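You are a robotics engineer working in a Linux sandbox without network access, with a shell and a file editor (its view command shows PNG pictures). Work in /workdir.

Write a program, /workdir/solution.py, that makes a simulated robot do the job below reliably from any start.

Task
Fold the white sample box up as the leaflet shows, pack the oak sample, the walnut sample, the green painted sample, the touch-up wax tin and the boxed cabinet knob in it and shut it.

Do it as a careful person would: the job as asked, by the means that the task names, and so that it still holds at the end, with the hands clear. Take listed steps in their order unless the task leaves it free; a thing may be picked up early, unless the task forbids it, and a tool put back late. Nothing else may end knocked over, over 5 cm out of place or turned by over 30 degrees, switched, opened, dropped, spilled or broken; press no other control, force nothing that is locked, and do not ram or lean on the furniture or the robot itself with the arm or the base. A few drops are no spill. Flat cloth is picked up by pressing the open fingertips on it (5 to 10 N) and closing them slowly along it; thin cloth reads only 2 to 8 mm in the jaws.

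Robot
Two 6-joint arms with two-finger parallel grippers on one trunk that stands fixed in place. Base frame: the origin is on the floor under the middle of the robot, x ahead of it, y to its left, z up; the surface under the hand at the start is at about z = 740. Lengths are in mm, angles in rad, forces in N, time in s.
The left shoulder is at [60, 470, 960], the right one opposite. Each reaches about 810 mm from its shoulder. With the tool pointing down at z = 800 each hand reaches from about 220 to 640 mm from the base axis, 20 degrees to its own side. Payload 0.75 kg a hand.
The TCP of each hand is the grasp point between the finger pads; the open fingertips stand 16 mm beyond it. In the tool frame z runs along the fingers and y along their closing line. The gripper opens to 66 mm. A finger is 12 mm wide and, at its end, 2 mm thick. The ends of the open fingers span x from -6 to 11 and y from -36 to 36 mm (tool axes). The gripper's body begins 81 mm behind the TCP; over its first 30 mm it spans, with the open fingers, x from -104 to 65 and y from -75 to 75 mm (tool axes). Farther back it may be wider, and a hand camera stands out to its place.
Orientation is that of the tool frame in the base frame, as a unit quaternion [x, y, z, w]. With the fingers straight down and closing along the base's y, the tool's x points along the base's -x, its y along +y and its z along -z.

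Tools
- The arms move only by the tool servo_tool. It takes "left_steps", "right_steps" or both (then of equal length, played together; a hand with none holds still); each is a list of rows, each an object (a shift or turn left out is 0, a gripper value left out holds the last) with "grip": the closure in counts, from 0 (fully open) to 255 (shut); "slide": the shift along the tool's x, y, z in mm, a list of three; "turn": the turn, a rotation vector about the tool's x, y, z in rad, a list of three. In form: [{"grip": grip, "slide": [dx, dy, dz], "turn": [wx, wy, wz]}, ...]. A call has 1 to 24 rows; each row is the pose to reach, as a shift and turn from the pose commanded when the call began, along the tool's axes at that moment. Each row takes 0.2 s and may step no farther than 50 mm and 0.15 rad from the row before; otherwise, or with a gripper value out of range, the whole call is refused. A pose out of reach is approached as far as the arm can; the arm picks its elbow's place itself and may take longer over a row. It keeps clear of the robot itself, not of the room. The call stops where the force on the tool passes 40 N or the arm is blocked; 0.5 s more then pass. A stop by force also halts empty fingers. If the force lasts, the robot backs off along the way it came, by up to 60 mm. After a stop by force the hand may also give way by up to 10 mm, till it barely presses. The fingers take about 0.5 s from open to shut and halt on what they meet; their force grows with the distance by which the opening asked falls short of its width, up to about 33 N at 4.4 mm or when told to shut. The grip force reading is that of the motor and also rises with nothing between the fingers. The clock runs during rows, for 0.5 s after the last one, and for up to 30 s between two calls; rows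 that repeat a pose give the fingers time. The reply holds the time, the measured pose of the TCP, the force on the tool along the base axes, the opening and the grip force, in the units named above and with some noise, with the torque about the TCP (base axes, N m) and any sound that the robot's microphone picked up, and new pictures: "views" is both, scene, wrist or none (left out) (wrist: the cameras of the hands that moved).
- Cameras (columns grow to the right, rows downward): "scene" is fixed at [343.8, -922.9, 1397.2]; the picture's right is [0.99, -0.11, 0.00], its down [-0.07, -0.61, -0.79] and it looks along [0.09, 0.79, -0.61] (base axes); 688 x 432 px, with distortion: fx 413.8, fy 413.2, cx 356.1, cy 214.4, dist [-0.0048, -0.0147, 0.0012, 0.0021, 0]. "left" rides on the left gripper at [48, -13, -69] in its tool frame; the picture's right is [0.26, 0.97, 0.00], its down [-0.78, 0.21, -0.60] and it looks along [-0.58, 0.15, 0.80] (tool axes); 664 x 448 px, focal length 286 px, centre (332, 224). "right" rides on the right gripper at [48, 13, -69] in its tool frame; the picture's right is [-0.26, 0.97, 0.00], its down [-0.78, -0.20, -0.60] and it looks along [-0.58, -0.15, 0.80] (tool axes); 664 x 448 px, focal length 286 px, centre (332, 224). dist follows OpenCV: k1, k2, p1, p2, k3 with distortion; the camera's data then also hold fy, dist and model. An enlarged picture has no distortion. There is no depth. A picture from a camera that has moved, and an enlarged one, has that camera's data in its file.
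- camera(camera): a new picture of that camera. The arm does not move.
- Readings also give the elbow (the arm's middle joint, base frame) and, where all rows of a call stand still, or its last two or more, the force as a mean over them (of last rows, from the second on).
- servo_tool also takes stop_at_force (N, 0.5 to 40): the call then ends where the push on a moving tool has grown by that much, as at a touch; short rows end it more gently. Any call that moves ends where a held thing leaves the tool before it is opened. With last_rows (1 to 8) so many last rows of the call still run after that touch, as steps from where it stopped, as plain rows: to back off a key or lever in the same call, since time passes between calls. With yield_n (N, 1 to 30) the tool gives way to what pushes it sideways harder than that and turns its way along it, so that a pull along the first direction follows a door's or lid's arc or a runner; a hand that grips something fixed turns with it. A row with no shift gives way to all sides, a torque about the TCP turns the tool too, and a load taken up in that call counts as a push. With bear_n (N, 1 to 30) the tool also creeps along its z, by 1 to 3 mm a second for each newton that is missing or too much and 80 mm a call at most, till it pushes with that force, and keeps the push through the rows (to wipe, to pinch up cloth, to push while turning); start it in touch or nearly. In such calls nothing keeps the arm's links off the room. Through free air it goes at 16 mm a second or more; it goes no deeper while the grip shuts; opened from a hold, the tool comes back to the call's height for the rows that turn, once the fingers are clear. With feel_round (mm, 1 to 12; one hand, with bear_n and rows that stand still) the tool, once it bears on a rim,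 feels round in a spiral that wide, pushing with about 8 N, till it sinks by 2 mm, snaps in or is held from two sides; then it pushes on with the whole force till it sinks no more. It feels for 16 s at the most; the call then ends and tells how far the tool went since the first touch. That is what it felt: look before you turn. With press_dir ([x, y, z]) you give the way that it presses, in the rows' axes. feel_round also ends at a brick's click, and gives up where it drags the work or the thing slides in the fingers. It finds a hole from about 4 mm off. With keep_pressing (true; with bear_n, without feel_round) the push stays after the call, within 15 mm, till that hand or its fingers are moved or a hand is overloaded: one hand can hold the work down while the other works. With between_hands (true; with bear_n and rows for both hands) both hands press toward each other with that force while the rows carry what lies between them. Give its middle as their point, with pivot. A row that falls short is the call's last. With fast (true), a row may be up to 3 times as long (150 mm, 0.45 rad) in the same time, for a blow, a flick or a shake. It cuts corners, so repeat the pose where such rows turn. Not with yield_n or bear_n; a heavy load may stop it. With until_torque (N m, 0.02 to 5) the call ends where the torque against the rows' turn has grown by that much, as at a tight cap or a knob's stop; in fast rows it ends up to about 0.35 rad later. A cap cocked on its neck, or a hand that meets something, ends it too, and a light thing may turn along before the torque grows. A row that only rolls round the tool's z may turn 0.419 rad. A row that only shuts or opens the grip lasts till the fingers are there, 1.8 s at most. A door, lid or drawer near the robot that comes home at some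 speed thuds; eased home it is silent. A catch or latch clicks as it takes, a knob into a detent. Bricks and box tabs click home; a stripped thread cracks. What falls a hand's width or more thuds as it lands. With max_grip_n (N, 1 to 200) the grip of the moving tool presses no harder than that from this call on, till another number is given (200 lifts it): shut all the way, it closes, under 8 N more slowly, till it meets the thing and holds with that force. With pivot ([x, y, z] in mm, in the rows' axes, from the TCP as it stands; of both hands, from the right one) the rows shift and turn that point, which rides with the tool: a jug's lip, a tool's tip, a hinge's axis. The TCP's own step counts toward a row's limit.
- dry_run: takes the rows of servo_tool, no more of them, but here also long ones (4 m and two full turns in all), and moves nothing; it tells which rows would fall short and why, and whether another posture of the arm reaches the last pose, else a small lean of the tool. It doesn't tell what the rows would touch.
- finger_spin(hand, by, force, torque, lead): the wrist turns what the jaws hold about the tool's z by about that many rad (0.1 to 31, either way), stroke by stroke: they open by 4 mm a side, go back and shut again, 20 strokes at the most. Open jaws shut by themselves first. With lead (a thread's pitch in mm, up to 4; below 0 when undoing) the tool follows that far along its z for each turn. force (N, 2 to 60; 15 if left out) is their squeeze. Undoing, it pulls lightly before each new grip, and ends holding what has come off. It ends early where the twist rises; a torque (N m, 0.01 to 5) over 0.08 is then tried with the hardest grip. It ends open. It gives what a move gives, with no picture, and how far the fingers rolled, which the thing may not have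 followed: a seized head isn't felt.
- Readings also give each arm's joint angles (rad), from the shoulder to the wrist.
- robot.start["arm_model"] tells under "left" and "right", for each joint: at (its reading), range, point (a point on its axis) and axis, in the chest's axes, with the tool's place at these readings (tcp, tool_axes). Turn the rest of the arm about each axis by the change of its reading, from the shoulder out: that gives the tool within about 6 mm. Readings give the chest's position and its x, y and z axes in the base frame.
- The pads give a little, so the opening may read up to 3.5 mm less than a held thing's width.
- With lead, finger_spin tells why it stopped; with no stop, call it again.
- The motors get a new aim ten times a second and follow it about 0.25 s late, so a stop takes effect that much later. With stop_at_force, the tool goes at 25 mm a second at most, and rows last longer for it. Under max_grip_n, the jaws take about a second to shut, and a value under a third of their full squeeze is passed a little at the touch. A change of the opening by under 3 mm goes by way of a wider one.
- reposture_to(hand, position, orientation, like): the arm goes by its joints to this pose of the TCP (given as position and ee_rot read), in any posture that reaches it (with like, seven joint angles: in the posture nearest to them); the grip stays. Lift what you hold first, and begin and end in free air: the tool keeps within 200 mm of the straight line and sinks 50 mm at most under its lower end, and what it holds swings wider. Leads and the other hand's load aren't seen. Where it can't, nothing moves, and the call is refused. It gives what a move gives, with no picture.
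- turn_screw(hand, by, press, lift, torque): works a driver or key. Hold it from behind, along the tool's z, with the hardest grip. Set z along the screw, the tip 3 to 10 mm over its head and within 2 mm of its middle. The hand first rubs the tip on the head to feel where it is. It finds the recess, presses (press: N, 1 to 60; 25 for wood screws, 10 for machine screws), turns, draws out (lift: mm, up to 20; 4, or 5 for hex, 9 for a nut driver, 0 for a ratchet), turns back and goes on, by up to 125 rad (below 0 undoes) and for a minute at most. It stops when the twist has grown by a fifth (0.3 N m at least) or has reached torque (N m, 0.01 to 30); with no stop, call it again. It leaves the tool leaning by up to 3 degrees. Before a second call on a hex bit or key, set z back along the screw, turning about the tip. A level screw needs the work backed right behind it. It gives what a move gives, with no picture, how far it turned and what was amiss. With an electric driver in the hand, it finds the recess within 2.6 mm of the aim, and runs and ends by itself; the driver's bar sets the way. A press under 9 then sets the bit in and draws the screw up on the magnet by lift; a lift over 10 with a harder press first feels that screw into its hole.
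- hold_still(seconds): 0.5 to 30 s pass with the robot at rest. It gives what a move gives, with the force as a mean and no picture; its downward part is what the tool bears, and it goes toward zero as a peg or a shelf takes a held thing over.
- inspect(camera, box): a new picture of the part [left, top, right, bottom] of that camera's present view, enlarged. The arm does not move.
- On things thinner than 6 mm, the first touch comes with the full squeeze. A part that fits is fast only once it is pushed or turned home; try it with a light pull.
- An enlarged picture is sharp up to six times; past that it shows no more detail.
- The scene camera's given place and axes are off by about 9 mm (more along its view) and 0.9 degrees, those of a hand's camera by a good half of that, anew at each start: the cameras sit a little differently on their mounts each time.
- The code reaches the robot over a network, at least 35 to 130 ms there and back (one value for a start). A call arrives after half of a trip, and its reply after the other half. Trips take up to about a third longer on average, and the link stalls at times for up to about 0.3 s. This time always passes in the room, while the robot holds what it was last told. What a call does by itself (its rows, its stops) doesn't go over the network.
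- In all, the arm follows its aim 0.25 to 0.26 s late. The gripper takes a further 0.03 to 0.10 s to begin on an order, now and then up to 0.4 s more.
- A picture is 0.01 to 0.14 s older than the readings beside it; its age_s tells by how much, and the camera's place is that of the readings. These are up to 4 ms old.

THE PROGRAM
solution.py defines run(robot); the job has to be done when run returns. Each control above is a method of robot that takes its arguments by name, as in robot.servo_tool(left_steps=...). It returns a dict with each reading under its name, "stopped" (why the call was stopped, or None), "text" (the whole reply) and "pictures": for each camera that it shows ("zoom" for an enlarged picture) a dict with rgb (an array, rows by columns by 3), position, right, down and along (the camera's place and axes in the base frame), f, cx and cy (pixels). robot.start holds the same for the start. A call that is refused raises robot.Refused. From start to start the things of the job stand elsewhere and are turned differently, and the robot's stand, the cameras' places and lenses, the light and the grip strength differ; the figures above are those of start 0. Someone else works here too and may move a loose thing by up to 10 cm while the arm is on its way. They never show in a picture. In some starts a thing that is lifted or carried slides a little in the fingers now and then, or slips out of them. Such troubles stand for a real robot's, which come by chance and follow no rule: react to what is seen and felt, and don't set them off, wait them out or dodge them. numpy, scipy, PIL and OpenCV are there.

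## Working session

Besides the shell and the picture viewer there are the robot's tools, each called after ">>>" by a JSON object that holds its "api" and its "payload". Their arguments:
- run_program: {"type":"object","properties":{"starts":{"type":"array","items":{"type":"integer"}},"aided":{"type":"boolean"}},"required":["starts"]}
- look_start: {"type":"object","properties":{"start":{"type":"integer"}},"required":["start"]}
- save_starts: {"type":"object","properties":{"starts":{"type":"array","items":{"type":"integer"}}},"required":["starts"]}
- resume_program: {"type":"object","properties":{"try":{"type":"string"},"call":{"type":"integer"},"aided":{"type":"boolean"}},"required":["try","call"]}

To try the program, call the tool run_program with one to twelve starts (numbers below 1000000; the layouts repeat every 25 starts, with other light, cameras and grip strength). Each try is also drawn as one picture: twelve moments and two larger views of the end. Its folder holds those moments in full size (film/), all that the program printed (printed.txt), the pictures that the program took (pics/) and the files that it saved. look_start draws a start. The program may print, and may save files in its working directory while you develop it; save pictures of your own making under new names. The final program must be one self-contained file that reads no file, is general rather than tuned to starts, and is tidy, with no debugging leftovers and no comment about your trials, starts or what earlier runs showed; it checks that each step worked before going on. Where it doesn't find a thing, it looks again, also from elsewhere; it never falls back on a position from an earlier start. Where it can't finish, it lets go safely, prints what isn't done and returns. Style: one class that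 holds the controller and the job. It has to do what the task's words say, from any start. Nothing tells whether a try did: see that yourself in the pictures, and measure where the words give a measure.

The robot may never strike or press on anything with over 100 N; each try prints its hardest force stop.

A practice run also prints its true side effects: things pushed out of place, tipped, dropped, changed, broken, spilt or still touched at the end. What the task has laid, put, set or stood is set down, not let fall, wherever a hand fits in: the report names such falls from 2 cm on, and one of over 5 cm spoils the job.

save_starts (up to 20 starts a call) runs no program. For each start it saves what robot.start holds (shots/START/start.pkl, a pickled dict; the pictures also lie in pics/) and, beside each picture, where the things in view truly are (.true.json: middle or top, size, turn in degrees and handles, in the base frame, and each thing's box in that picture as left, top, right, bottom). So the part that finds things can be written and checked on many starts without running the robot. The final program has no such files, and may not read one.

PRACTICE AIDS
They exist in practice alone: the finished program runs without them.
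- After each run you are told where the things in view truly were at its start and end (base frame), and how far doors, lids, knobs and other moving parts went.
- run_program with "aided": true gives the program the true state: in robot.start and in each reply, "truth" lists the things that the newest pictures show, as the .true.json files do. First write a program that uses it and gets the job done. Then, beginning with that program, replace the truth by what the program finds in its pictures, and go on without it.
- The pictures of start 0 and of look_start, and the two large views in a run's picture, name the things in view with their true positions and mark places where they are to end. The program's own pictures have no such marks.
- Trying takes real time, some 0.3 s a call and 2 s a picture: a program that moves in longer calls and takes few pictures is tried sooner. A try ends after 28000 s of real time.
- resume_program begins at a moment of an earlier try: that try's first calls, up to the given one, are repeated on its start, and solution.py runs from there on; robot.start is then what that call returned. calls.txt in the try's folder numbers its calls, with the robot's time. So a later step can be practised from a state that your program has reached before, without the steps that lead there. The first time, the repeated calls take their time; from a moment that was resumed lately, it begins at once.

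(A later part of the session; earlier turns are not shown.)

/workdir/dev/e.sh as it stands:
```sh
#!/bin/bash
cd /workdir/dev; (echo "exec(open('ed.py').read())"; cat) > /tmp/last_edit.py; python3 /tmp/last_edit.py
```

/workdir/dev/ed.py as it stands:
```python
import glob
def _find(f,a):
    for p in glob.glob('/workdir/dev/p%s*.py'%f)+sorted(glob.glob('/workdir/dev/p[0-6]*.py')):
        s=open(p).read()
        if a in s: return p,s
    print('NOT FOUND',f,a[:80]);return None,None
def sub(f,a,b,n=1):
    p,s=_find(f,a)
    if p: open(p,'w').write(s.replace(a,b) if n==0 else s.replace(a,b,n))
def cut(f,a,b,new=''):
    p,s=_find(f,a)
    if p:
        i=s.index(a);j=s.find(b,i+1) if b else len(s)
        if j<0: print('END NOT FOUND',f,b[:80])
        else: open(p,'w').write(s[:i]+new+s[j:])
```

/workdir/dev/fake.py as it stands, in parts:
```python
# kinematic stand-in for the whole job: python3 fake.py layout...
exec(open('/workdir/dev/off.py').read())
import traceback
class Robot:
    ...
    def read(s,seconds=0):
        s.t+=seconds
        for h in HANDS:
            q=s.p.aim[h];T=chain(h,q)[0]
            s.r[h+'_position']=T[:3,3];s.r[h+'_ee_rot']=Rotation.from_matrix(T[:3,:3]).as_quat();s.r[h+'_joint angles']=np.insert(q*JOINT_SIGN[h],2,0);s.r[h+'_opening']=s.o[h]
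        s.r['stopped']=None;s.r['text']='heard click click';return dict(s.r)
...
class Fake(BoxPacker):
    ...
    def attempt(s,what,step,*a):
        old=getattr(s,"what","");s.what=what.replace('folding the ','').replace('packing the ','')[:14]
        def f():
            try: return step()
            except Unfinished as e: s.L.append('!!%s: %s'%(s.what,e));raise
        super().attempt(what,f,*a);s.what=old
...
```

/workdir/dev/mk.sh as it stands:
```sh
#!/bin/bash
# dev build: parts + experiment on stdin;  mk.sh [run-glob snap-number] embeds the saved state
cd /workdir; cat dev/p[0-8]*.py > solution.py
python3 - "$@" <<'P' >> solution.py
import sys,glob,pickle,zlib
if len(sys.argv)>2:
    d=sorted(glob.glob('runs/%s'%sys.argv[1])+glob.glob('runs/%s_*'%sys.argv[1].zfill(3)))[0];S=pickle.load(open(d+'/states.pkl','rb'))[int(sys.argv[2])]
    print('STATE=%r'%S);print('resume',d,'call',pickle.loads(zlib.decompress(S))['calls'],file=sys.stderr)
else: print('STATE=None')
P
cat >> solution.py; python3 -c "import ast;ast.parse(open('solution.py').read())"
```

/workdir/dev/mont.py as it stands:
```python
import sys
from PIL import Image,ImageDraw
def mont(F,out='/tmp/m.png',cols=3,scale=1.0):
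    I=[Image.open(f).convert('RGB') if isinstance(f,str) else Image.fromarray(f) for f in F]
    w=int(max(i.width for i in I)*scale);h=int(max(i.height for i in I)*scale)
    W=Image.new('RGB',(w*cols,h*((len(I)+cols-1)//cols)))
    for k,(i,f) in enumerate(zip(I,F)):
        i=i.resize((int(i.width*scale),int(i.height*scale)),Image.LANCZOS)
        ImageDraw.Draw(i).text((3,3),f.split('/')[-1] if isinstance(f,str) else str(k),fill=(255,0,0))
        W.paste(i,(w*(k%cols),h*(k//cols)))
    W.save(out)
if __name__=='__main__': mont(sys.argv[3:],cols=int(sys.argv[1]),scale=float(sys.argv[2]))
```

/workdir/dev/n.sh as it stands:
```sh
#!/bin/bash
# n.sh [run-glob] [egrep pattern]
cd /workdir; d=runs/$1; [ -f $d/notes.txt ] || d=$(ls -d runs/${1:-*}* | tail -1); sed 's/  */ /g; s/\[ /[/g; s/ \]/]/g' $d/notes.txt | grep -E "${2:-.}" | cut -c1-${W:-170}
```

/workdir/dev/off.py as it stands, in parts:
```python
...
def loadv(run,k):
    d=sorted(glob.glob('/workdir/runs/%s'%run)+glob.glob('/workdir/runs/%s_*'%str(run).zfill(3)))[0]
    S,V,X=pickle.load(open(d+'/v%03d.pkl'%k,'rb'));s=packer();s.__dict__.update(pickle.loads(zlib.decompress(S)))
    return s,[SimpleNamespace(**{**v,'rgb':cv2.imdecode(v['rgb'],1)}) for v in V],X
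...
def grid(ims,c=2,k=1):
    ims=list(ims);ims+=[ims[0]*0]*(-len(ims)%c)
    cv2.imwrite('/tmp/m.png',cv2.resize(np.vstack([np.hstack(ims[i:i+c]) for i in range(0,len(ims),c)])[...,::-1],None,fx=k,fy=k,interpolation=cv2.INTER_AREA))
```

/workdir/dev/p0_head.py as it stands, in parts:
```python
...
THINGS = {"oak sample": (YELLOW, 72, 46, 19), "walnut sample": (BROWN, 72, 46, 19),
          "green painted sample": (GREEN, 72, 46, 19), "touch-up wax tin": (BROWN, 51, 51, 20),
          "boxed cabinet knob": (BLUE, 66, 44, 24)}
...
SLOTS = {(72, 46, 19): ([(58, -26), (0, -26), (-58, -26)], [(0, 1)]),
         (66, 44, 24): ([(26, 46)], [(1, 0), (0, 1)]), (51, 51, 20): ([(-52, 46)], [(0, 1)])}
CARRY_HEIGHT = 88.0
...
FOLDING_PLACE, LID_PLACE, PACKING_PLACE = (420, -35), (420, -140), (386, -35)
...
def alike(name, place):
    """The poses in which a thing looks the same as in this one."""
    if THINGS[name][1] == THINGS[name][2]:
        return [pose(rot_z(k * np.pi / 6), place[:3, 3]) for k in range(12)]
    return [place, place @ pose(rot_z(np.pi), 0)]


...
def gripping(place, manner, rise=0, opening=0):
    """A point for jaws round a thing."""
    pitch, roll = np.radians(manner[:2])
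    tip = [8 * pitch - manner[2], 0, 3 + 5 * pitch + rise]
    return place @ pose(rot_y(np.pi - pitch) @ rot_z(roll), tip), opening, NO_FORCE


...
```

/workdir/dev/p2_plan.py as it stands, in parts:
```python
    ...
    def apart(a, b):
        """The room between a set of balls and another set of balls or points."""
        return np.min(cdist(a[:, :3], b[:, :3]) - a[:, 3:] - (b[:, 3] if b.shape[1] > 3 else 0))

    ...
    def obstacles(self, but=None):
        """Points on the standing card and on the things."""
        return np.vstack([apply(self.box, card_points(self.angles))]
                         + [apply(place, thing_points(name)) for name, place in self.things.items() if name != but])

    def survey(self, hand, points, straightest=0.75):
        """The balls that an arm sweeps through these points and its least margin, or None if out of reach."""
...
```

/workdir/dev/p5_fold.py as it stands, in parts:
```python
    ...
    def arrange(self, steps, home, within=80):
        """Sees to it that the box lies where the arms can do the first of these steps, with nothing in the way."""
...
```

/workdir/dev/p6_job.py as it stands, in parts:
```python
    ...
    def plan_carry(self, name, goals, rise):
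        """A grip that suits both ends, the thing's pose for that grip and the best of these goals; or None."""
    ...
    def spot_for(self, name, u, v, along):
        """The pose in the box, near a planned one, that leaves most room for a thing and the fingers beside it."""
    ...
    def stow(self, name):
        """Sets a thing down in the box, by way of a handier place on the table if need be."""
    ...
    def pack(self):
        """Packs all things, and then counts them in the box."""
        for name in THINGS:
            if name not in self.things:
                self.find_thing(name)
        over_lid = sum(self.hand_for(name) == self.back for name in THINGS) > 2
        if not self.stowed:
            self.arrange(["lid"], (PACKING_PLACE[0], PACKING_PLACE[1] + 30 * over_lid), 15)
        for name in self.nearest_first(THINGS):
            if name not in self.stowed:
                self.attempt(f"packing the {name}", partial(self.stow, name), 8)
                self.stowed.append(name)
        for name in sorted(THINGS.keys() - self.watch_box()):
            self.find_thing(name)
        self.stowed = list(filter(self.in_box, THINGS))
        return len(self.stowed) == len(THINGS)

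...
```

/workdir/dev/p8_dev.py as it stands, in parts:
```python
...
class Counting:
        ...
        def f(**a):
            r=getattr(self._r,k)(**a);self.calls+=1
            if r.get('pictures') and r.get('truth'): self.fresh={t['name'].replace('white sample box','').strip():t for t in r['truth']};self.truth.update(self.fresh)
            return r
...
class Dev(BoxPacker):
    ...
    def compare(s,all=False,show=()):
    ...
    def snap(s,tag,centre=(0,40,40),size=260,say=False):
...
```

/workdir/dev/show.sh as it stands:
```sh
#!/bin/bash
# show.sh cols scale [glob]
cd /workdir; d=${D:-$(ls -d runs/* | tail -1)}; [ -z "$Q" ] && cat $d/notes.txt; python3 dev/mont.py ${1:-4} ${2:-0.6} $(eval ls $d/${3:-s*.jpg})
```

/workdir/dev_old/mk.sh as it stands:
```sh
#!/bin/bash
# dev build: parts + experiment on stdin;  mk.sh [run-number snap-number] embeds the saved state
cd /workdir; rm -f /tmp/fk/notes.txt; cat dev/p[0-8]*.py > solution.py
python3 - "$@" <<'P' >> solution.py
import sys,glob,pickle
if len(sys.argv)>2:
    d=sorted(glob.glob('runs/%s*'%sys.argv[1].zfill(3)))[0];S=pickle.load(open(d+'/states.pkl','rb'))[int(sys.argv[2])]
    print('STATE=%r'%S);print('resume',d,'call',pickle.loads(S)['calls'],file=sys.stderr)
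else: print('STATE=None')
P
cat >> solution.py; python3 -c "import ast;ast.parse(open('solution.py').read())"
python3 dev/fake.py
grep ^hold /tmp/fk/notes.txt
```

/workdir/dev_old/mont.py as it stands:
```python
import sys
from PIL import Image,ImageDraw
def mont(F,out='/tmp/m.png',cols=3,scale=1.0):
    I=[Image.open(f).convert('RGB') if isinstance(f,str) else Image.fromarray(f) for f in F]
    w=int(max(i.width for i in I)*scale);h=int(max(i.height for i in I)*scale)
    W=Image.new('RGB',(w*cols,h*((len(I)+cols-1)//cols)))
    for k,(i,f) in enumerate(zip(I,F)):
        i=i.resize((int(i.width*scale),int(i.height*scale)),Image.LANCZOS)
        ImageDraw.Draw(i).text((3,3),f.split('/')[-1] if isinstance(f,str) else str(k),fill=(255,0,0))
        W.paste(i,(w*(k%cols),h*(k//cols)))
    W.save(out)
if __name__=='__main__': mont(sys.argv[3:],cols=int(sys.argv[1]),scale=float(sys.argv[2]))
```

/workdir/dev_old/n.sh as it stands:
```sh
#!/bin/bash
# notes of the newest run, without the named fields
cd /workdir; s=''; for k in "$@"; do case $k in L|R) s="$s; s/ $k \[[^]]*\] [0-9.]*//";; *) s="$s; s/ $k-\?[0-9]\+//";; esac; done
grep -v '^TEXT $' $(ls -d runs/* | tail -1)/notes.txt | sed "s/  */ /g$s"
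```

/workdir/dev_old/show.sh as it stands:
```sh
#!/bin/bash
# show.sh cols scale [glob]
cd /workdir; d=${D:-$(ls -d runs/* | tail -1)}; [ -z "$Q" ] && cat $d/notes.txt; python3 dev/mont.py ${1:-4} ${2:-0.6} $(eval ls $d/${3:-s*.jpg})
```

View /tmp/m.png

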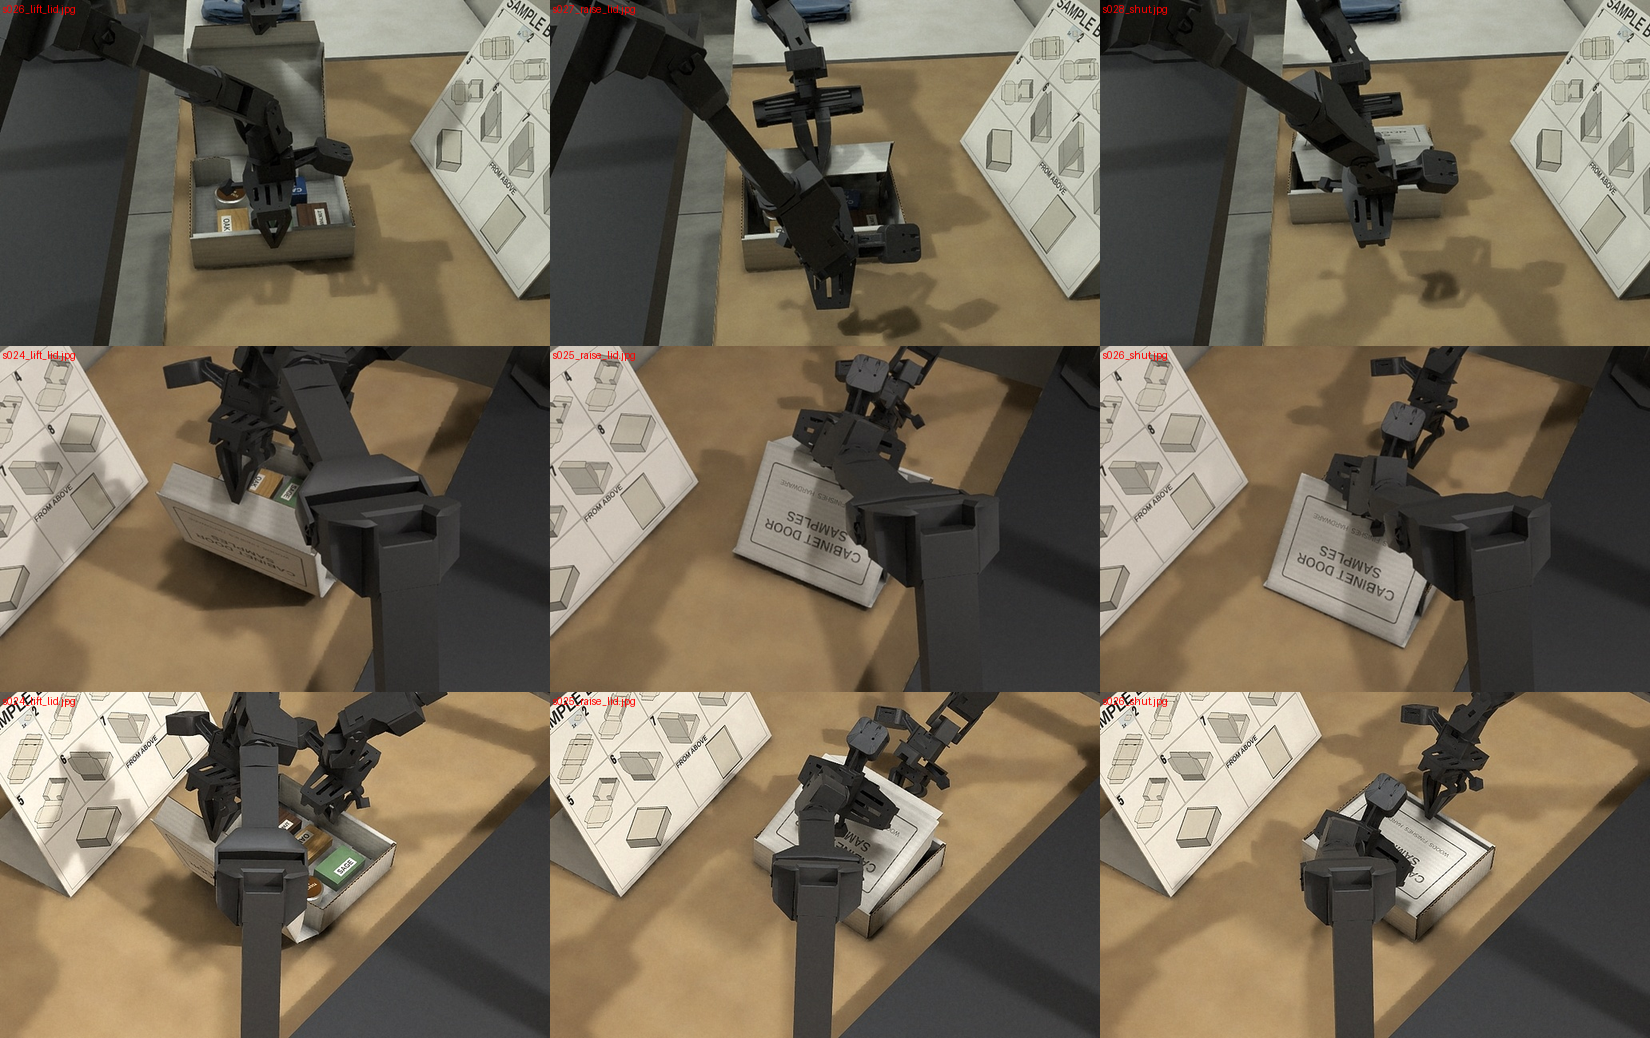

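```bash
cd /workdir; for s in 0 10 2 8 15; do echo == $s; W=150 dev/n.sh 076_start$s 'LBE|> fold|> pack|> shut' | sed -n '/near back ear/,/shutting/p' | awk '{ if ($2==">" || $2==">>") print; else {printf "%s %s %s", $1,$2,$3; for(i=4;i<=NF;i++) if ($i ~ /^LBE/) printf " %s",$i; print ""}}' | tr '\n' ';' | sed 's/folding the //g; s/packing the //g' | cut -c1-1100; echo; done
```

```text
== 0
t215 > near back ear #8;t230 #9 fold_ear LBE-38/167;t237 v17 watch LBE94/96;t237 > far back ear #10;t304 > far front ear #12;t331 > near front ear #14;t358 > front wall #16;t424 > near wing #18;t487 > far wing #20;t553 > lid's flap #22;t597 > things #24;t615 >> touch-up wax tin #24;t647 >> walnut sample #24;t678 >> green painted sample #24;t708 >> boxed cabinet knob #24;t738 >> oak sample #24;t770 v74 watch LBE92/78;t770 > shutting the lid #25;

== 10
t242 > near back ear #6;t258 #7 fold_ear LBE-38/169;t266 v25 watch LBE95/97;t266 > far back ear #8;t310 > far front ear #10;t337 > near front ear #12;t364 > front wall #14;t437 > near wing #16;t500 > far wing #18;t548 > lid's flap #20;t594 > things #22;t611 >> oak sample #22;t639 >> touch-up wax tin #22;t677 >> green painted sample #22;t698 >> green painted sample #22;t726 >> boxed cabinet knob #22;t752 >> walnut sample #22;t769 >> walnut sample #22;t802 v82 watch LBE95/78;t805 > shutting the lid #23;

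== 2
t214 > near back ear #6;t229 #7 fold_ear LBE-17/166;t238 v17 watch LBE93/95;t238 > far back ear #8;t277 > far front ear #10;t304 > near front ear #12;t329 > front wall #14;t398 > near wing #16;t458 > far wing #18;t499 > lid's flap #20;t546 > things #22;t588 >> touch-up wax tin #22;t620 >> walnut sample #22;t651 >> boxed cabinet knob #22;t679 >> oak sample #22;t710 >> green painted sample #22;t724 >> green painted sample #22;t752 v75 watch LBE92/80;t752 > shutting the lid #23;

== 8
t239 > near back ear #8;t255 #9 fold_ear LBE-36/170;t263 v22 watch LBE95/98;t263 > far back ear #10;t304 > far front ear #12;t330 > near front ear #14;t357 > front wall #16;t420 > near wing #18;t484 > far wing #20;t551 > lid's flap #22;t595 > things #24;t614 > things #26;t644 >> walnut sample #26;t674 >> boxed cabinet knob #26;t697 >> boxed cabinet knob #26;t723 >> oak sample #26;t752 >> touch-up wax tin #26;t782 >> green painted sample #26;t798 >> green painted sample #26;t828 > shutting the lid #27;

== 15
t215 > near back ear #8;t231 #9 fold_ear LBE-11/164;t239 v17 watch LBE92/94;t239 > far back ear #10;t277 > far front ear #12;t304 > near front ear #14;t329 > front wall #16;t396 > near wing #18;t458 > far wing #20;t520 > lid's flap #22;t580 > things #24;t598 >> green painted sample #24;t624 >> oak sample #24;t659 >> walnut sample #24;t689 >> touch-up wax tin #24;t718 >> boxed cabinet knob #24;t746 >> boxed cabinet knob #24;t781 > shutting the lid #25;
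```

```bash
cd /workdir; cat dev/off.py | head -50; W=140 dev/n.sh 076_start0 | sed -n '/packing the things/,/shutting/p'
```

```text
# offline helpers
import pickle,glob,sys,os,time
sys.path.insert(0,'/workdir/dev');from mont import mont
os.makedirs('/tmp/fk',exist_ok=True);os.chdir('/tmp/fk');STATE=None
exec(''.join(open(f).read() for f in sorted(glob.glob('/workdir/dev/p[0-8]*.py'))))
np.set_printoptions(precision=2)
BP=pickle.load(open('/workdir/dev/blankposes.pkl','rb'));IT=pickle.load(open('/workdir/dev/items.pkl','rb'))
def packer():
    class R: start=pickle.load(open('/workdir/shots/13/start.pkl','rb'));Refused=0
    return BoxPacker(R)
PAL=np.uint8([(0,0,0),(150,120,80),(255,255,255),(255,255,0),(200,0,0),(0,200,0),(0,0,255)])
def loadv(run,k):
    d=sorted(glob.glob('/workdir/runs/%s'%run)+glob.glob('/workdir/runs/%s_*'%str(run).zfill(3)))[0]
    S,V,X=pickle.load(open(d+'/v%03d.pkl'%k,'rb'));s=packer();s.__dict__.update(pickle.loads(zlib.decompress(S)))
    return s,[SimpleNamespace(**{**v,'rgb':cv2.imdecode(v['rgb'],1)}) for v in V],X
def overlay(s,v,reach=4):
    im=v.rgb.copy();r=s.find_rims(v,reach)
    for p,f,o in zip(r.pixels,r.found,r.offsets): cv2.circle(im,np.int32(p*4),5,(255,0,0) if not f else (0,200,0) if abs(o)<1 else (0,80,255),-1,cv2.LINE_AA,2)
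    return im
def grid(ims,c=2,k=1):
    ims=list(ims);ims+=[ims[0]*0]*(-len(ims)%c)
    cv2.imwrite('/tmp/m.png',cv2.resize(np.vstack([np.hstack(ims[i:i+c]) for i in range(0,len(ims),c)])[...,::-1],None,fx=k,fy=k,interpolation=cv2.INTER_AREA))
t597 > packing the things #24
t597 tow to 386 -35 0
t603 v47 confi box 418 -150 6.2 err -0.6 -3.2 -0.4 ag 17/23
t615 v48 watch box 384 -38 0.2 err -1.5 -2.2 -0.3 ag 135/156
t615 >> packing the touch-up wax tin #24
t619 v49 find_ touc 445 436 err [1.8 0.1 0.]
t621 carry touc (0, 0, 0) [444.8 436.1] [331.8 8.4]
t625 v50 carry touc 445 435 err [1.7 -0.6 0.]
t631 v52 held touc iou 0.79 6598 jaws 49.1 49.1 tilt 0 dz 8
t647 v53 find_ gree 527 -395 err [0.9 -2.5 -14.3]; touc 330 10 err [0.9 -0.7 0.]
t647 >> packing the walnut sample #24
t651 v54 find_ waln 490 -544 err [-3. -0.7 -0.4]
t654 carry waln (0, 0, 0) [490. -543.7] [442. -63.3]
t658 v55 carry waln 489 -545 err [-4.4 -1.5 0.4]
t665 v57 held waln iou 0.95 26310 jaws 45.0 45.0 tilt 0 dz 7
t678 v58 find_ waln 443 -60 err [1.2 1.2 -2.4]
t678 >> packing the green painted sample #24
t681 v59 find_ gree 524 -395 err [-1.6 -1.6 0.2]
t681 carry gree (10, 0, 0) [524.4 -394.6] [384. -63.5]
t687 v60 carry gree 524 -396 err [-2.5 -2.9 -0.6]
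t693 v62 held gree iou 0.99 28825 jaws 45.0 45.0 tilt 0 dz 6
t708 v63 find_ gree 386 -58 err [0.5 1.6 -0.6]
t708 >> packing the boxed cabinet knob #24
t711 v64 find_ boxe 530 390 err [2.3 0.1 -0.4]
t714 carry boxe (0, 0, 0) [530.3 390.1] [409.8 10.6]
t718 v65 carry boxe 529 389 err [1.2 -1.2 -0.6]
t724 v67 held boxe iou 0.98 25722 jaws 42.9 42.9 tilt 0 dz 10
t738 v68 find_ boxe 412 11 err [1.5 -2. -1.2]
t738 >> packing the oak sample #24
t741 v69 find_ oak 684 -343 err [-0.4 -1.9 0.1]
t744 carry oak (20, 0, 0) [683.6 -342.9] [326. -63.7]
t746 v70 carry oak 683 -342 err [-1.3 -1.4 -0.8]
t755 v72 held oak iou 0.96 26685 jaws 45.0 45.0 tilt 0 dz -1
t767 v73 find_ oak 330 -62 err [0.2 1.1 -3.7]
t770 v74 watch box 382 -37 -0.2 err -1.7 -2.1 -0.4 LBE92/78 ag 122/156
t770 > shutting the lid #25
```

```bash
cd /workdir; cat > /tmp/a.py <<'E'
exec(open('/workdir/dev/off.py').read())
ims=[]
for k in (48,53,58,63,68,73,74):
    s,V,X=loadv('076_start0',k)
    for v in V[-2:]:
        im=v.rgb.copy();cv2.putText(im,'%d %s'%(k,v.hand),(5,25),0,0.9,(255,0,0),2);ims.append(im)
grid(ims,3,0.7)
E
python3 /tmp/a.py
```

```text
(no output)
```

View /tmp/m.png

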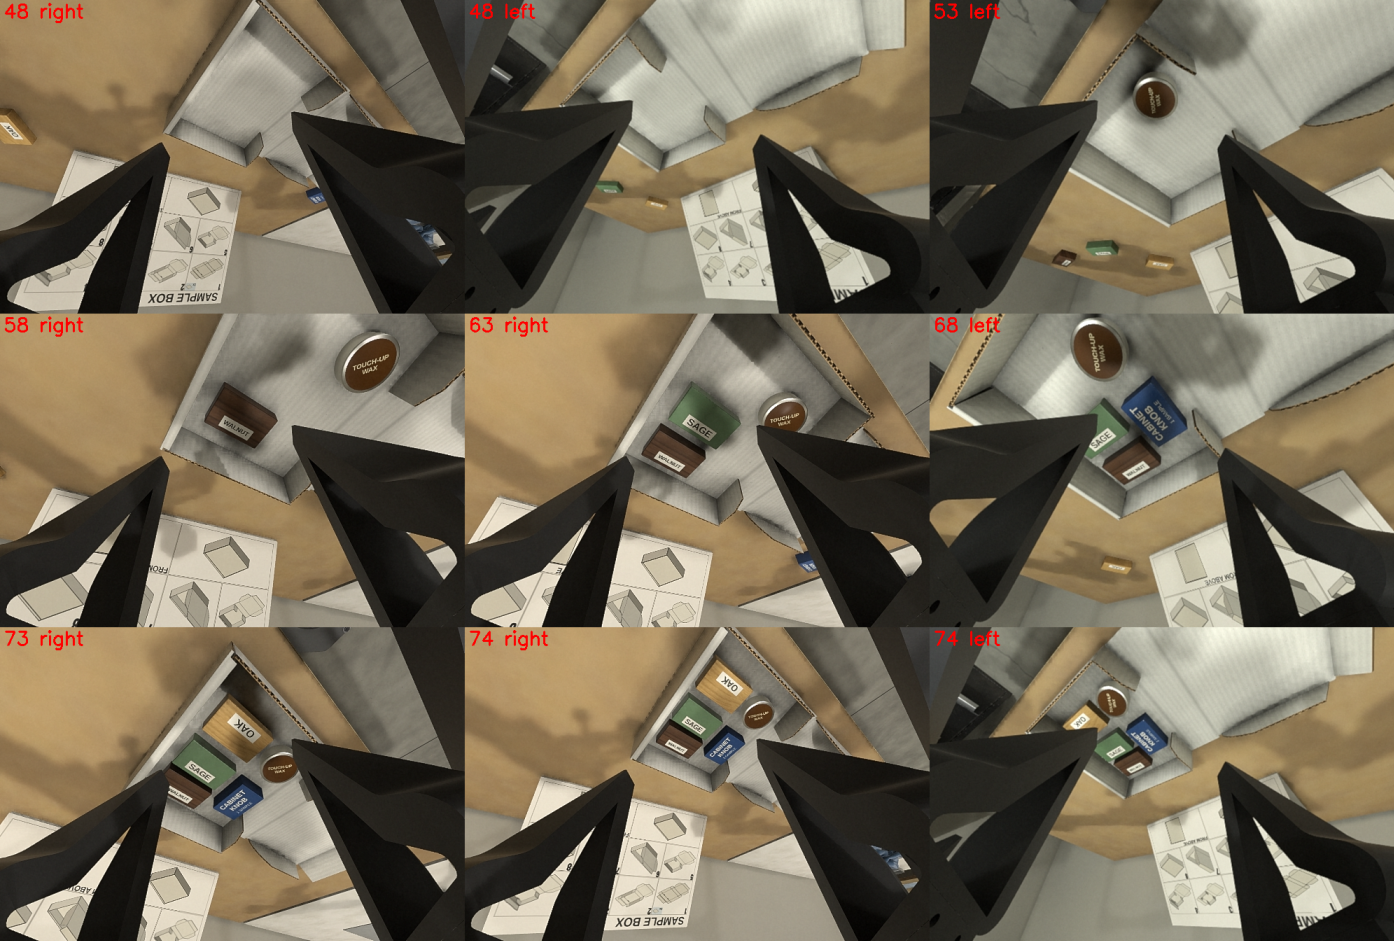

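```bash
cd /workdir; cat > /tmp/a.py <<'E'
exec(open('/workdir/dev/off.py').read())
for run,k in (('076_start0',50),('076_start10',56),('076_start2',48),('076_start8',74),('076_start15',63)):
    s,V,X=loadv(run,k);name='touch-up wax tin'
    (places, ways) = SLOTS[THINGS[name][1:]]
    goals=alike(name,s.spot_for(name,*places[0],ways[0]))
    m,a,g=s.plan_carry(name,goals,CARRY_HEIGHT)
    B=np.linalg.inv(s.box);T=B@gripping(g,m)[0]
    balls,mg=s.survey('left',[gripping(g,m,z,57) for z in (0,88)],0.5)
    print(run,m,T[:3,3],'y',T[:3,1],'apart',s.apart(balls,s.obstacles(name)),mg)
    print('   ',[ (int(np.degrees(np.arctan2(*(B@gripping(g,m)[0])[1::-1,1]))), int(s.apart(f[0],s.obstacles(name))),int(f[1])) for g in goals for f in [s.survey('left',[gripping(g,m,z,57) for z in (0,88)],0.5)] if f])
E
python3 /tmp/a.py
```

```text
076_start0 (0, 0, 0) [-52.  46.   6.] y [-0.86  0.5   0.  ] apart 6.16251974496997 34.1151029964091
    [(89, -11, 33), (119, -6, 33), (149, 6, 34), (179, 4, 34), (-120, 5, 34), (-90, -11, 34), (-60, -6, 33), (-30, 6, 33), (0, 4, 32), (29, 8, 32), (59, 5, 32)]
076_start10 (0, 0, 0) [-52.  46.   6.] y [-0.86  0.5   0.  ] apart 4.749166286014006 32.10489294214949
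    [(89, -10, 31), (119, -8, 31), (149, 4, 32), (179, 4, 32), (-120, 4, 32), (-90, -10, 32), (-60, -8, 31), (-30, 4, 31), (0, 4, 30), (29, 8, 30), (59, 4, 30)]
076_start2 (0, 0, 0) [-52.  46.   6.] y [-0.86  0.5   0.  ] apart 5.879481197162566 28.75400227130813
    [(89, -11, 27), (119, -7, 28), (149, 5, 28), (179, 4, 29), (-120, 4, 29), (-90, -11, 28), (-60, -7, 28), (-30, 5, 27), (0, 4, 27), (29, 8, 27), (59, 4, 27)]
076_start8 (10, 0, 0) [-51.31  44.79   6.87] y [0.87 0.49 0.  ] apart 4.756372863586826 41.683986181597746
    [(89, -8, 36), (119, -6, 30), (149, 4, 24), (179, 4, 19), (-120, 10, 18), (-90, -8, 24), (-60, -11, 30), (-30, 0, 36), (0, 4, 40), (29, 4, 41), (59, 0, 40)]
076_start15 (20, 0, 0) [-50.63  43.57   7.75] y [0.87 0.49 0.  ] apart 0.761109901678747 29.214027110681773
    [(89, -10, 40), (119, 0, 29), (149, 0, 15), (179, 2, -5), (-90, -2, 14), (-60, -9, 28), (-30, -3, 40), (0, 3, 40), (29, 0, 29), (59, -5, 40)]
```

```bash
cd /workdir/dev; ./mk.sh 076_start0 24 <<'E'
def run(robot):
    s=Dev(robot);s.limit=5;s.trace=['carry','lift']
    c=s.compare;s.compare=lambda all=False,show=():c(all,[('ear',-1,1)])
    s.arrange(["lid"], PACKING_PLACE, 15)
    s.stow('touch-up wax tin');s.snap('after',say=True)
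E
```

```text
resume runs/076_start0 call 291
```

>>> {"api": "resume_program", "payload": {"try": "076_start0", "call": 291, "aided": true}}

```text
start 0: the program crashed; ended at 603 s after 3 calls; force stops 0; side effects: none; picture: runs/077_start0/film.png
truly, at the start (base frame, mm): white sample box middle [401.0, -156.0, 741.0], turned -12.0 degrees; oak sample middle [684.0, -341.0, 749.0], turned -151.0 degrees; white sample box inside top [401.0, -154.0, 743.0], turned -12.0 degrees; walnut sample middle [493.0, -543.0, 749.0], turned 98.0 degrees; green painted sample middle [526.0, -393.0, 749.0], turned 59.0 degrees; touch-up wax tin middle [610.0, 271.0, 750.0], turned 142.0 degrees; boxed cabinet knob middle [528.0, 390.0, 752.0], turned -104.0 degrees; white sample box right front ear middle [512.0, -300.0, 741.0], turned to -0.0 degrees (shut 90.0, open 0.0); white sample box front wall middle [376.0, -272.0, 741.0], turned to -0.0 degrees (shut 90.0, open 0.0); white sample box wall top middle [369.0, -303.0, 741.0], turned to -0.0 degrees (shut 90.0, open 0.0); white sample box inner wall middle [363.0, -332.0, 741.0], turned to -0.0 degrees (shut 90.0, open 0.0); white sample box right side middle [537.0, -185.0, 741.0], turned to 0.0 degrees (shut 90.0, open 0.0); white sample box left lid wing middle [325.0, 103.0, 741.0], turned to 0.0 degrees (shut 90.0, open 0.0); white sample box lid middle [450.0, 72.0, 741.0], turned to 0.0 degrees (shut 90.0, open 0.0); white sample box left back ear middle [290.0, -12.0, 741.0], turned to 0.0 degrees (shut 90.0, open 0.0); white sample box back wall middle [426.0, -39.0, 741.0], turned to -0.0 degrees (shut 90.0, open 0.0)
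truly, at the end (base frame, mm): white sample box middle [419.0, -147.0, 741.0], turned 7.0 degrees; oak sample middle [684.0, -341.0, 749.0], turned -151.0 degrees; white sample box inside top [419.0, -145.0, 743.0], turned 7.0 degrees; walnut sample middle [493.0, -543.0, 749.0], turned 98.0 degrees; green painted sample middle [526.0, -393.0, 749.0], turned 59.0 degrees; touch-up wax tin middle [443.0, 436.0, 750.0], turned 142.0 degrees; boxed cabinet knob middle [528.0, 390.0, 752.0], turned -104.0 degrees; white sample box wall top middle [429.0, -235.0, 797.0], turned to 81.0 degrees (shut 90.0, open 0.0); white sample box front wall middle [429.0, -238.0, 769.0], turned to 89.6 degrees (shut 90.0, open 0.0); white sample box inner wall middle [428.0, -231.0, 771.0], turned to 98.2 degrees (shut 90.0, open 0.0); white sample box right front ear middle [510.0, -226.0, 769.0], turned to 89.6 degrees (shut 90.0, open 0.0); white sample box right side middle [529.0, -134.0, 769.0], turned to 90.5 degrees (shut 90.0, open 0.0); white sample box left side middle [308.0, -160.0, 769.0], turned to 90.1 degrees (shut 90.0, open 0.0); white sample box right back ear middle [491.0, -53.0, 769.0], turned to 95.9 degrees (shut 90.0, open 0.0); white sample box left back ear middle [327.0, -71.0, 769.0], turned to 95.0 degrees (shut 90.0, open 0.0); white sample box back wall middle [405.0, -29.0, 741.0], turned to -0.0 degrees (shut 90.0, open 0.0)
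truly, parts that move: white sample box right front ear turns from 90 (shut) to 0 (open) degrees: -0 at the start, -77.1 to 164.3 on the way, 89.6 at the end; white sample box front wall turns from 90 (shut) to 0 (open) degrees: -0 at the start, -0.2 to 90.5 on the way, 89.6 at the end; white sample box wall top turns from 90 (shut) to 0 (open) degrees: -0 at the start, -0.1 to 98.2 on the way, 81 at the end; white sample box inner wall turns from 90 (shut) to 0 (open) degrees: -0 at the start, -0 to 109.9 on the way, 98.2 at the end; white sample box right side turns from 90 (shut) to 0 (open) degrees: 0 at the start, 0 to 160.7 on the way, 90.5 at the end; white sample box left lid wing turns from 90 (shut) to 0 (open) degrees: 0 at the start, 0 to 160 on the way, 93.3 at the end; white sample box lid turns from 90 (shut) to 0 (open) degrees: 0 at the start, -0.3 to 0.1 on the way, 0 at the end; white sample box left back ear turns from 90 (shut) to 0 (open) degrees: 0 at the start, -72.3 to 167.2 on the way, 95 at the end
Traceback (most recent call last):
  File "solution.py", line 1835, in run
    s.arrange(["lid"], PACKING_PLACE, 15)
    ~~~~~~~~~^^^^^^^^^^^^^^^^^^^^^^^^^^^^
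  File "solution.py", line 1143, in arrange
    self.tow_box(goal)
    ~~~~~~~~~~~~^^^^^^
  File "solution.py", line 1806, in tow_box
    def tow_box(s,p): s.note('  tow to %.0f %.0f %.0f'%(*p[:2,3],np.degrees(np.arcsin(p[1,0]))));super().tow_box(p)
                                                                                                 ~~~~~~~~~~~~~~~^^^
  File "solution.py", line 1167, in tow_box
    self.grip_wall(15)
    ~~~~~~~~~~~~~~^^^^
  File "solution.py", line 1160, in grip_wall
    self.confirm_box(self.front)
    ~~~~~~~~~~~~~~~~^^^^^^^^^^^^
  File "solution.py", line 1202, in confirm_box
    if not (self.follow_box(views) and close(before, self.box, 10, 0.06)):
            ~~~~~~~~~~~~~~~^^^^^^^
  File "solution.py", line 1778, in follow_box
    if by!='track_box': s.keep(views,())
                        ~~~~~~^^^^^^^^^^
  File "solution.py", line 1730, in keep
    s.nv+=1;pickle.dump((s.dump(),[{**v.__dict__,'rgb':cv2.imencode('.png',v.rgb)[1],'kinds':None,'clear':None} for v in views],extra),open('v%03d.pkl'%s.nv,'wb'))
                         ~~~~~~^^
  File "solution.py", line 1727, in dump
    return zlib.compress(pickle.dumps(d))
                         ~~~~~~~~~~~~^^^
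AttributeError: Can't get local object 'run.<locals>.<lambda>'
```

```bash
cd /workdir/dev; ./n.sh; Q=1 ./show.sh 4 0.6
```

```text
t598 tow to 386 -35 0ls: cannot access 'runs/077_start0/s*.jpg': No such file or directory
Traceback (most recent call last):
  File "/workdir/dev/mont.py", line 12, in <module>
    if __name__=='__main__': mont(sys.argv[3:],cols=int(sys.argv[1]),scale=float(sys.argv[2]))
                             ~~~~^^^^^^^^^^^^^^^^^^^^^^^^^^^^^^^^^^^^^^^^^^^^^^^^^^^^^^^^^^^^^
  File "/workdir/dev/mont.py", line 5, in mont
    w=int(max(i.width for i in I)*scale);h=int(max(i.height for i in I)*scale)
          ~~~^^^^^^^^^^^^^^^^^^^^
ValueError: max() iterable argument is empty
```

View /tmp/m.png

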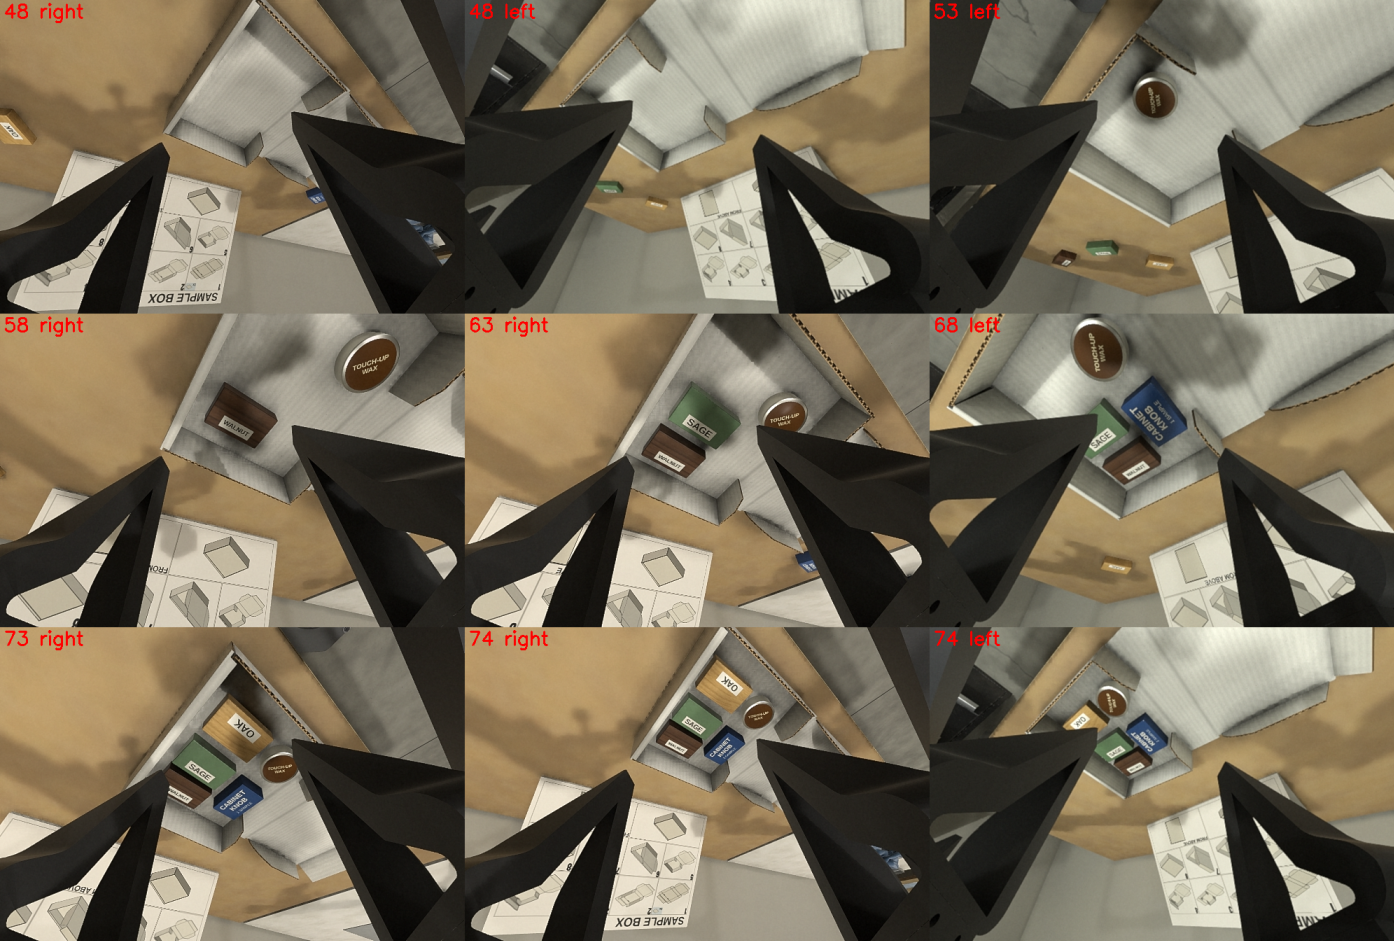

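```bash
cd /workdir/dev; ./e.sh <<'E'
sub('p8_dev',"    def compare(s,all=False,show=()):\n","    always=()\n    def compare(s,all=False,show=()):\n        show=[*show,*Dev.always]\n")
E
./mk.sh 076_start0 24 <<'E'
def run(robot):
    s=Dev(robot);s.limit=5;s.trace=['carry','lift'];Dev.always=[('ear',-1,1)]
    s.arrange(["lid"], PACKING_PLACE, 15)
    s.stow('touch-up wax tin');s.snap('after',say=True)
E
```

```text
NOT FOUND p8_dev     def compare(s,all=False,show=()):
resume runs/076_start0 call 291
```

>>> {"api": "resume_program", "payload": {"try": "076_start0", "call": 291, "aided": true}}

```text
start 0: the program ran to its end; ended at 648 s after 34 calls; force stops 0; side effects: none; picture: runs/078_start0/film.png
truly, at the start (base frame, mm): white sample box middle [401.0, -156.0, 741.0], turned -12.0 degrees; oak sample middle [684.0, -341.0, 749.0], turned -151.0 degrees; white sample box inside top [401.0, -154.0, 743.0], turned -12.0 degrees; walnut sample middle [493.0, -543.0, 749.0], turned 98.0 degrees; green painted sample middle [526.0, -393.0, 749.0], turned 59.0 degrees; touch-up wax tin middle [610.0, 271.0, 750.0], turned 142.0 degrees; boxed cabinet knob middle [528.0, 390.0, 752.0], turned -104.0 degrees; white sample box right front ear middle [512.0, -300.0, 741.0], turned to -0.0 degrees (shut 90.0, open 0.0); white sample box front wall middle [376.0, -272.0, 741.0], turned to -0.0 degrees (shut 90.0, open 0.0); white sample box wall top middle [369.0, -303.0, 741.0], turned to -0.0 degrees (shut 90.0, open 0.0); white sample box inner wall middle [363.0, -332.0, 741.0], turned to -0.0 degrees (shut 90.0, open 0.0); white sample box right side middle [537.0, -185.0, 741.0], turned to 0.0 degrees (shut 90.0, open 0.0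); white sample box left lid wing middle [325.0, 103.0, 741.0], turned to 0.0 degrees (shut 90.0, open 0.0); white sample box lid middle [450.0, 72.0, 741.0], turned to 0.0 degrees (shut 90.0, open 0.0); white sample box left back ear middle [290.0, -12.0, 741.0], turned to 0.0 degrees (shut 90.0, open 0.0); white sample box back wall middle [426.0, -39.0, 741.0], turned to -0.0 degrees (shut 90.0, open 0.0)
truly, at the end (base frame, mm): white sample box middle [385.0, -35.0, 741.0], turned 0.0 degrees; oak sample middle [684.0, -341.0, 749.0], turned -151.0 degrees; white sample box inside top [385.0, -34.0, 743.0], turned 0.0 degrees; walnut sample middle [493.0, -543.0, 749.0], turned 98.0 degrees; green painted sample middle [526.0, -393.0, 749.0], turned 59.0 degrees; touch-up wax tin middle [335.0, 8.0, 753.0], turned 142.0 degrees; boxed cabinet knob middle [528.0, 390.0, 752.0], turned -104.0 degrees; white sample box left back ear middle [303.0, 56.0, 769.0], turned to 82.4 degrees (shut 90.0, open 0.0); white sample box left side middle [274.0, -36.0, 769.0], turned to 90.1 degrees (shut 90.0, open 0.0); white sample box back wall middle [385.0, 84.0, 741.0], turned to 0.0 degrees (shut 90.0, open 0.0); white sample box right back ear middle [467.0, 50.0, 769.0], turned to 95.8 degrees (shut 90.0, open 0.0); white sample box wall top middle [386.0, -124.0, 797.0], turned to 81.6 degrees (shut 90.0, open 0.0); white sample box inner wall middle [386.0, -120.0, 770.0], turned to 97.5 degrees (shut 90.0, open 0.0); white sample box lid middle [385.0, 198.0, 741.0], turned to -0.0 degrees (shut 90.0, open 0.0); white sample box front wall middle [386.0, -127.0, 769.0], turned to 89.6 degrees (shut 90.0, open 0.0); white sample box right side middle [497.0, -35.0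, 769.0], turned to 90.5 degrees (shut 90.0, open 0.0)
truly, parts that move: white sample box right front ear turns from 90 (shut) to 0 (open) degrees: -0 at the start, -0 to -0 on the way, -0 at the end; white sample box front wall turns from 90 (shut) to 0 (open) degrees: -0 at the start, -0 to 89.6 on the way, 89.6 at the end; white sample box wall top turns from 90 (shut) to 0 (open) degrees: -0 at the start, -0 to 81.9 on the way, 81.6 at the end; white sample box inner wall turns from 90 (shut) to 0 (open) degrees: -0 at the start, -0 to 98.6 on the way, 97.5 at the end; white sample box right side turns from 90 (shut) to 0 (open) degrees: 0 at the start, 0 to 90.5 on the way, 90.5 at the end; white sample box left lid wing turns from 90 (shut) to 0 (open) degrees: 0 at the start, 0 to 93.3 on the way, 93.3 at the end; white sample box lid turns from 90 (shut) to 0 (open) degrees: 0 at the start, 0 to 0 on the way, -0 at the end; white sample box left back ear turns from 90 (shut) to 0 (open) degrees: 0 at the start, 0 to 95 on the way, 82.4 at the end
```

```bash
cd /workdir/dev; ./n.sh; Q=1 ./show.sh 4 0.6
```

```text
t598 tow to 386 -35 0
t603 v47 confi box 418 -150 6.5 err -0.9 -2.9 -0.2 ag 20/23
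t612 #25 lift box 386 -35 0.0 err -0.4 0.8 -0.4
t612 (array([-63.6, 380.3, 289.6]), 66.0) (array([-1.3, -86.9, 83.7]), 29.6)
t615 v48 watch box 385 -38 -0.0 err -1.7 -2.4 -0.4 ag 132/157
t619 v49 find_ touc 446 436 err [2.6 -0.1 0.]
t621 carry touc (0, 0, 0) [445.6 435.9] [332.7 7.9]
t625 v50 carry touc 445 435 err [1.7 -0.7 0.]
t632 v52 held touc iou 0.81 6864 jaws 49.1 49.1 tilt 0 dz 8
t635 #26 carry box 385 -38 -0.0 err -1.8 -2.4 -0.4
t635 (array([-52.7, 44.5, 95.]), 49.1) (array([-66. , -310.7, 285.2]), 65.5)
t636 #27 carry box 385 -38 -0.0 err -1.8 -2.4 -0.4
t636 (array([-53.1, 45. , 34.1]), 49.1) (array([-66. , -310.7, 285.2]), 65.5)
t640 #28 carry box 385 -38 -0.0 err -1.8 -2.4 -0.4
t640 (array([-50.1, 45.6, 9.3]), 49.1) (array([-66.1, -310.9, 285.2]), 65.5)
t642 #29 carry box 385 -38 -0.0 err -0.8 -2.8 -0.3 LBE92/82
t642 (array([-49.9, 45. , 35.9]), 57.2) (array([-66.1, -310.9, 285.2]), 65.5)
t643 #30 lift box 385 -38 -0.0 err -0.8 -2.8 -0.3 LBE92/82
t643 (array([-49.8, 44.6, 87.3]), 57.2) (array([-66.1, -310.9, 285.2]), 65.5)
t648 v53 find_ gree 528 -398 err [2. -4.9 -10.7]; touc 337 7 err [1.6 -0.9 0.]
t648 #31 after box 385 -38 -0.0 err -0.7 -2.8 -0.3 LBE92/82
```

```bash
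cd /workdir; W=200 dev/n.sh 076_start4 | sed -n '/front wall/,$p' | head -22; for s in 0 2 10 8 15; do W=200 dev/n.sh 076_start$s | sed -n '/front wall/,/near wing/p' | grep -E 'curl|heard|pry'; done; ls runs/076_start4/s*.jpg | tail -11; python3 dev/mont.py 4 0.7 $(ls runs/076_start4/s*.jpg | tail -11 | head -4)
```

```text
t355 > folding the front wall #14
t359 v31 confi box 412 -40 -1.4 err 7.1 2.1 -0.0 ag 35/36
t379 force [22.7 35.] go pry
t382 v32 pry box 413 -41 -1.5 err 6.8 2.4 0.1 ag 38/38
t393 #15 curl_front box 413 -41 -1.5 err 6.9 2.5 0.2 RFE87/95 FW50/89 WT30/64 IW20/28
t432 v33 watch box 416 -42 -1.5 err 7.0 2.0 -0.3 IW20/72 ag 128/186
t432 v33 watch waln 676 -222 err [11.5 -0.3 -10.6]; gree 673 -302 err [9.3 3.6 1.3]
t432 !! not done
t432 > folding the front wall #16
t436 v34 LOST box 416 -42 -1.5 err 7.0 2.0 -0.3 IW20/72 ag 2/8
t439 v35 watch box 416 -42 -1.4 err 7.2 1.9 -0.2 IW20/72 ag 126/185
t439 v35 watch waln 676 -222 err [12.5 -0.2 -9.9]
t455 #17 curl_front box 416 -42 -1.4 err 5.9 3.9 -0.2 IW20/72
t494 v36 watch box 421 -44 -1.0 err 7.0 2.6 -0.1 IW20/72 ag 129/189
t494 v36 watch waln 679 -223 err [14.8 -1.1 -7.8]
t494 !! not done
t494 > folding the front wall #18
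t498 v37 LOST box 421 -44 -1.0 err 7.0 2.6 -0.1 IW20/72 ag 0/9
t501 v38 watch box 421 -44 -1.0 err 7.0 2.6 -0.1 IW20/72 ag 131/190
t501 v38 watch waln 677 -223 err [13.4 -1.3 -8.7]
t517 #19 curl_front box 421 -44 -1.0 err 5.2 4.6 -0.1 IW20/72
t556 v39 watch box 425 -47 -0.9 err 6.6 2.1 -0.2 IW20/72 ag 128/185
t382 force [21.6 35.] go pry
t386 v32 pry box 415 -37 -2.2 err -0.8 -1.3 -0.5 LS84/90 ag 33/33
t397 #17 curl_front box 415 -37 -2.2 err -1.1 -1.2 -0.4 LS84/90 FW50/85 WT30/73 IW20/25
t416 heard : click, click
t357 v27 pry box 425 -31 0.6 err 0.3 -5.7 -0.6 ag 34/34
t368 #15 curl_front box 425 -31 0.6 err 0.2 -5.0 -0.8 LFE90/94 RFE83/92 FW50/86 WT30/69 IW20/27
t391 heard : click, click
t389 force [19.7 33.1] go pry
t393 v35 pry box 413 -28 -2.1 err 1.7 1.1 -0.1 ag 34/34
t404 #15 curl_front box 413 -28 -2.1 err 1.4 1.0 -0.2 RFE85/95 FW50/89 WT30/65 IW20/28
t428 heard : click, click
t384 v32 pry box 417 -40 -0.3 err 2.5 1.1 0.0 ag 33/33
t394 #17 curl_front box 417 -40 -0.3 err 2.5 1.4 0.0 FW50/88 WT30/67 IW20/28
t413 heard : click, click
t354 force [21.7 33.5] go pry
t358 v27 pry box 422 -45 0.4 err 3.0 -5.2 -0.9 ag 38/38
t369 #17 curl_front box 422 -45 0.4 err 2.1 -5.1 -0.8 FW50/78 WT30/80 IW20/24
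t389 heard : click, click
runs/076_start4/s014_folding_the_front_wall.jpg
runs/076_start4/s015_curl_front.jpg
runs/076_start4/s016_folding_the_front_wall.jpg
runs/076_start4/s017_curl_front.jpg
runs/076_start4/s018_folding_the_front_wall.jpg
runs/076_start4/s019_curl_front.jpg
runs/076_start4/s020_folding_the_front_wall.jpg
runs/076_start4/s021_curl_front.jpg
runs/076_start4/s022_folding_the_front_wall.jpg
runs/076_start4/s023_curl_front.jpg
runs/076_start4/s024_undone.jpg
```

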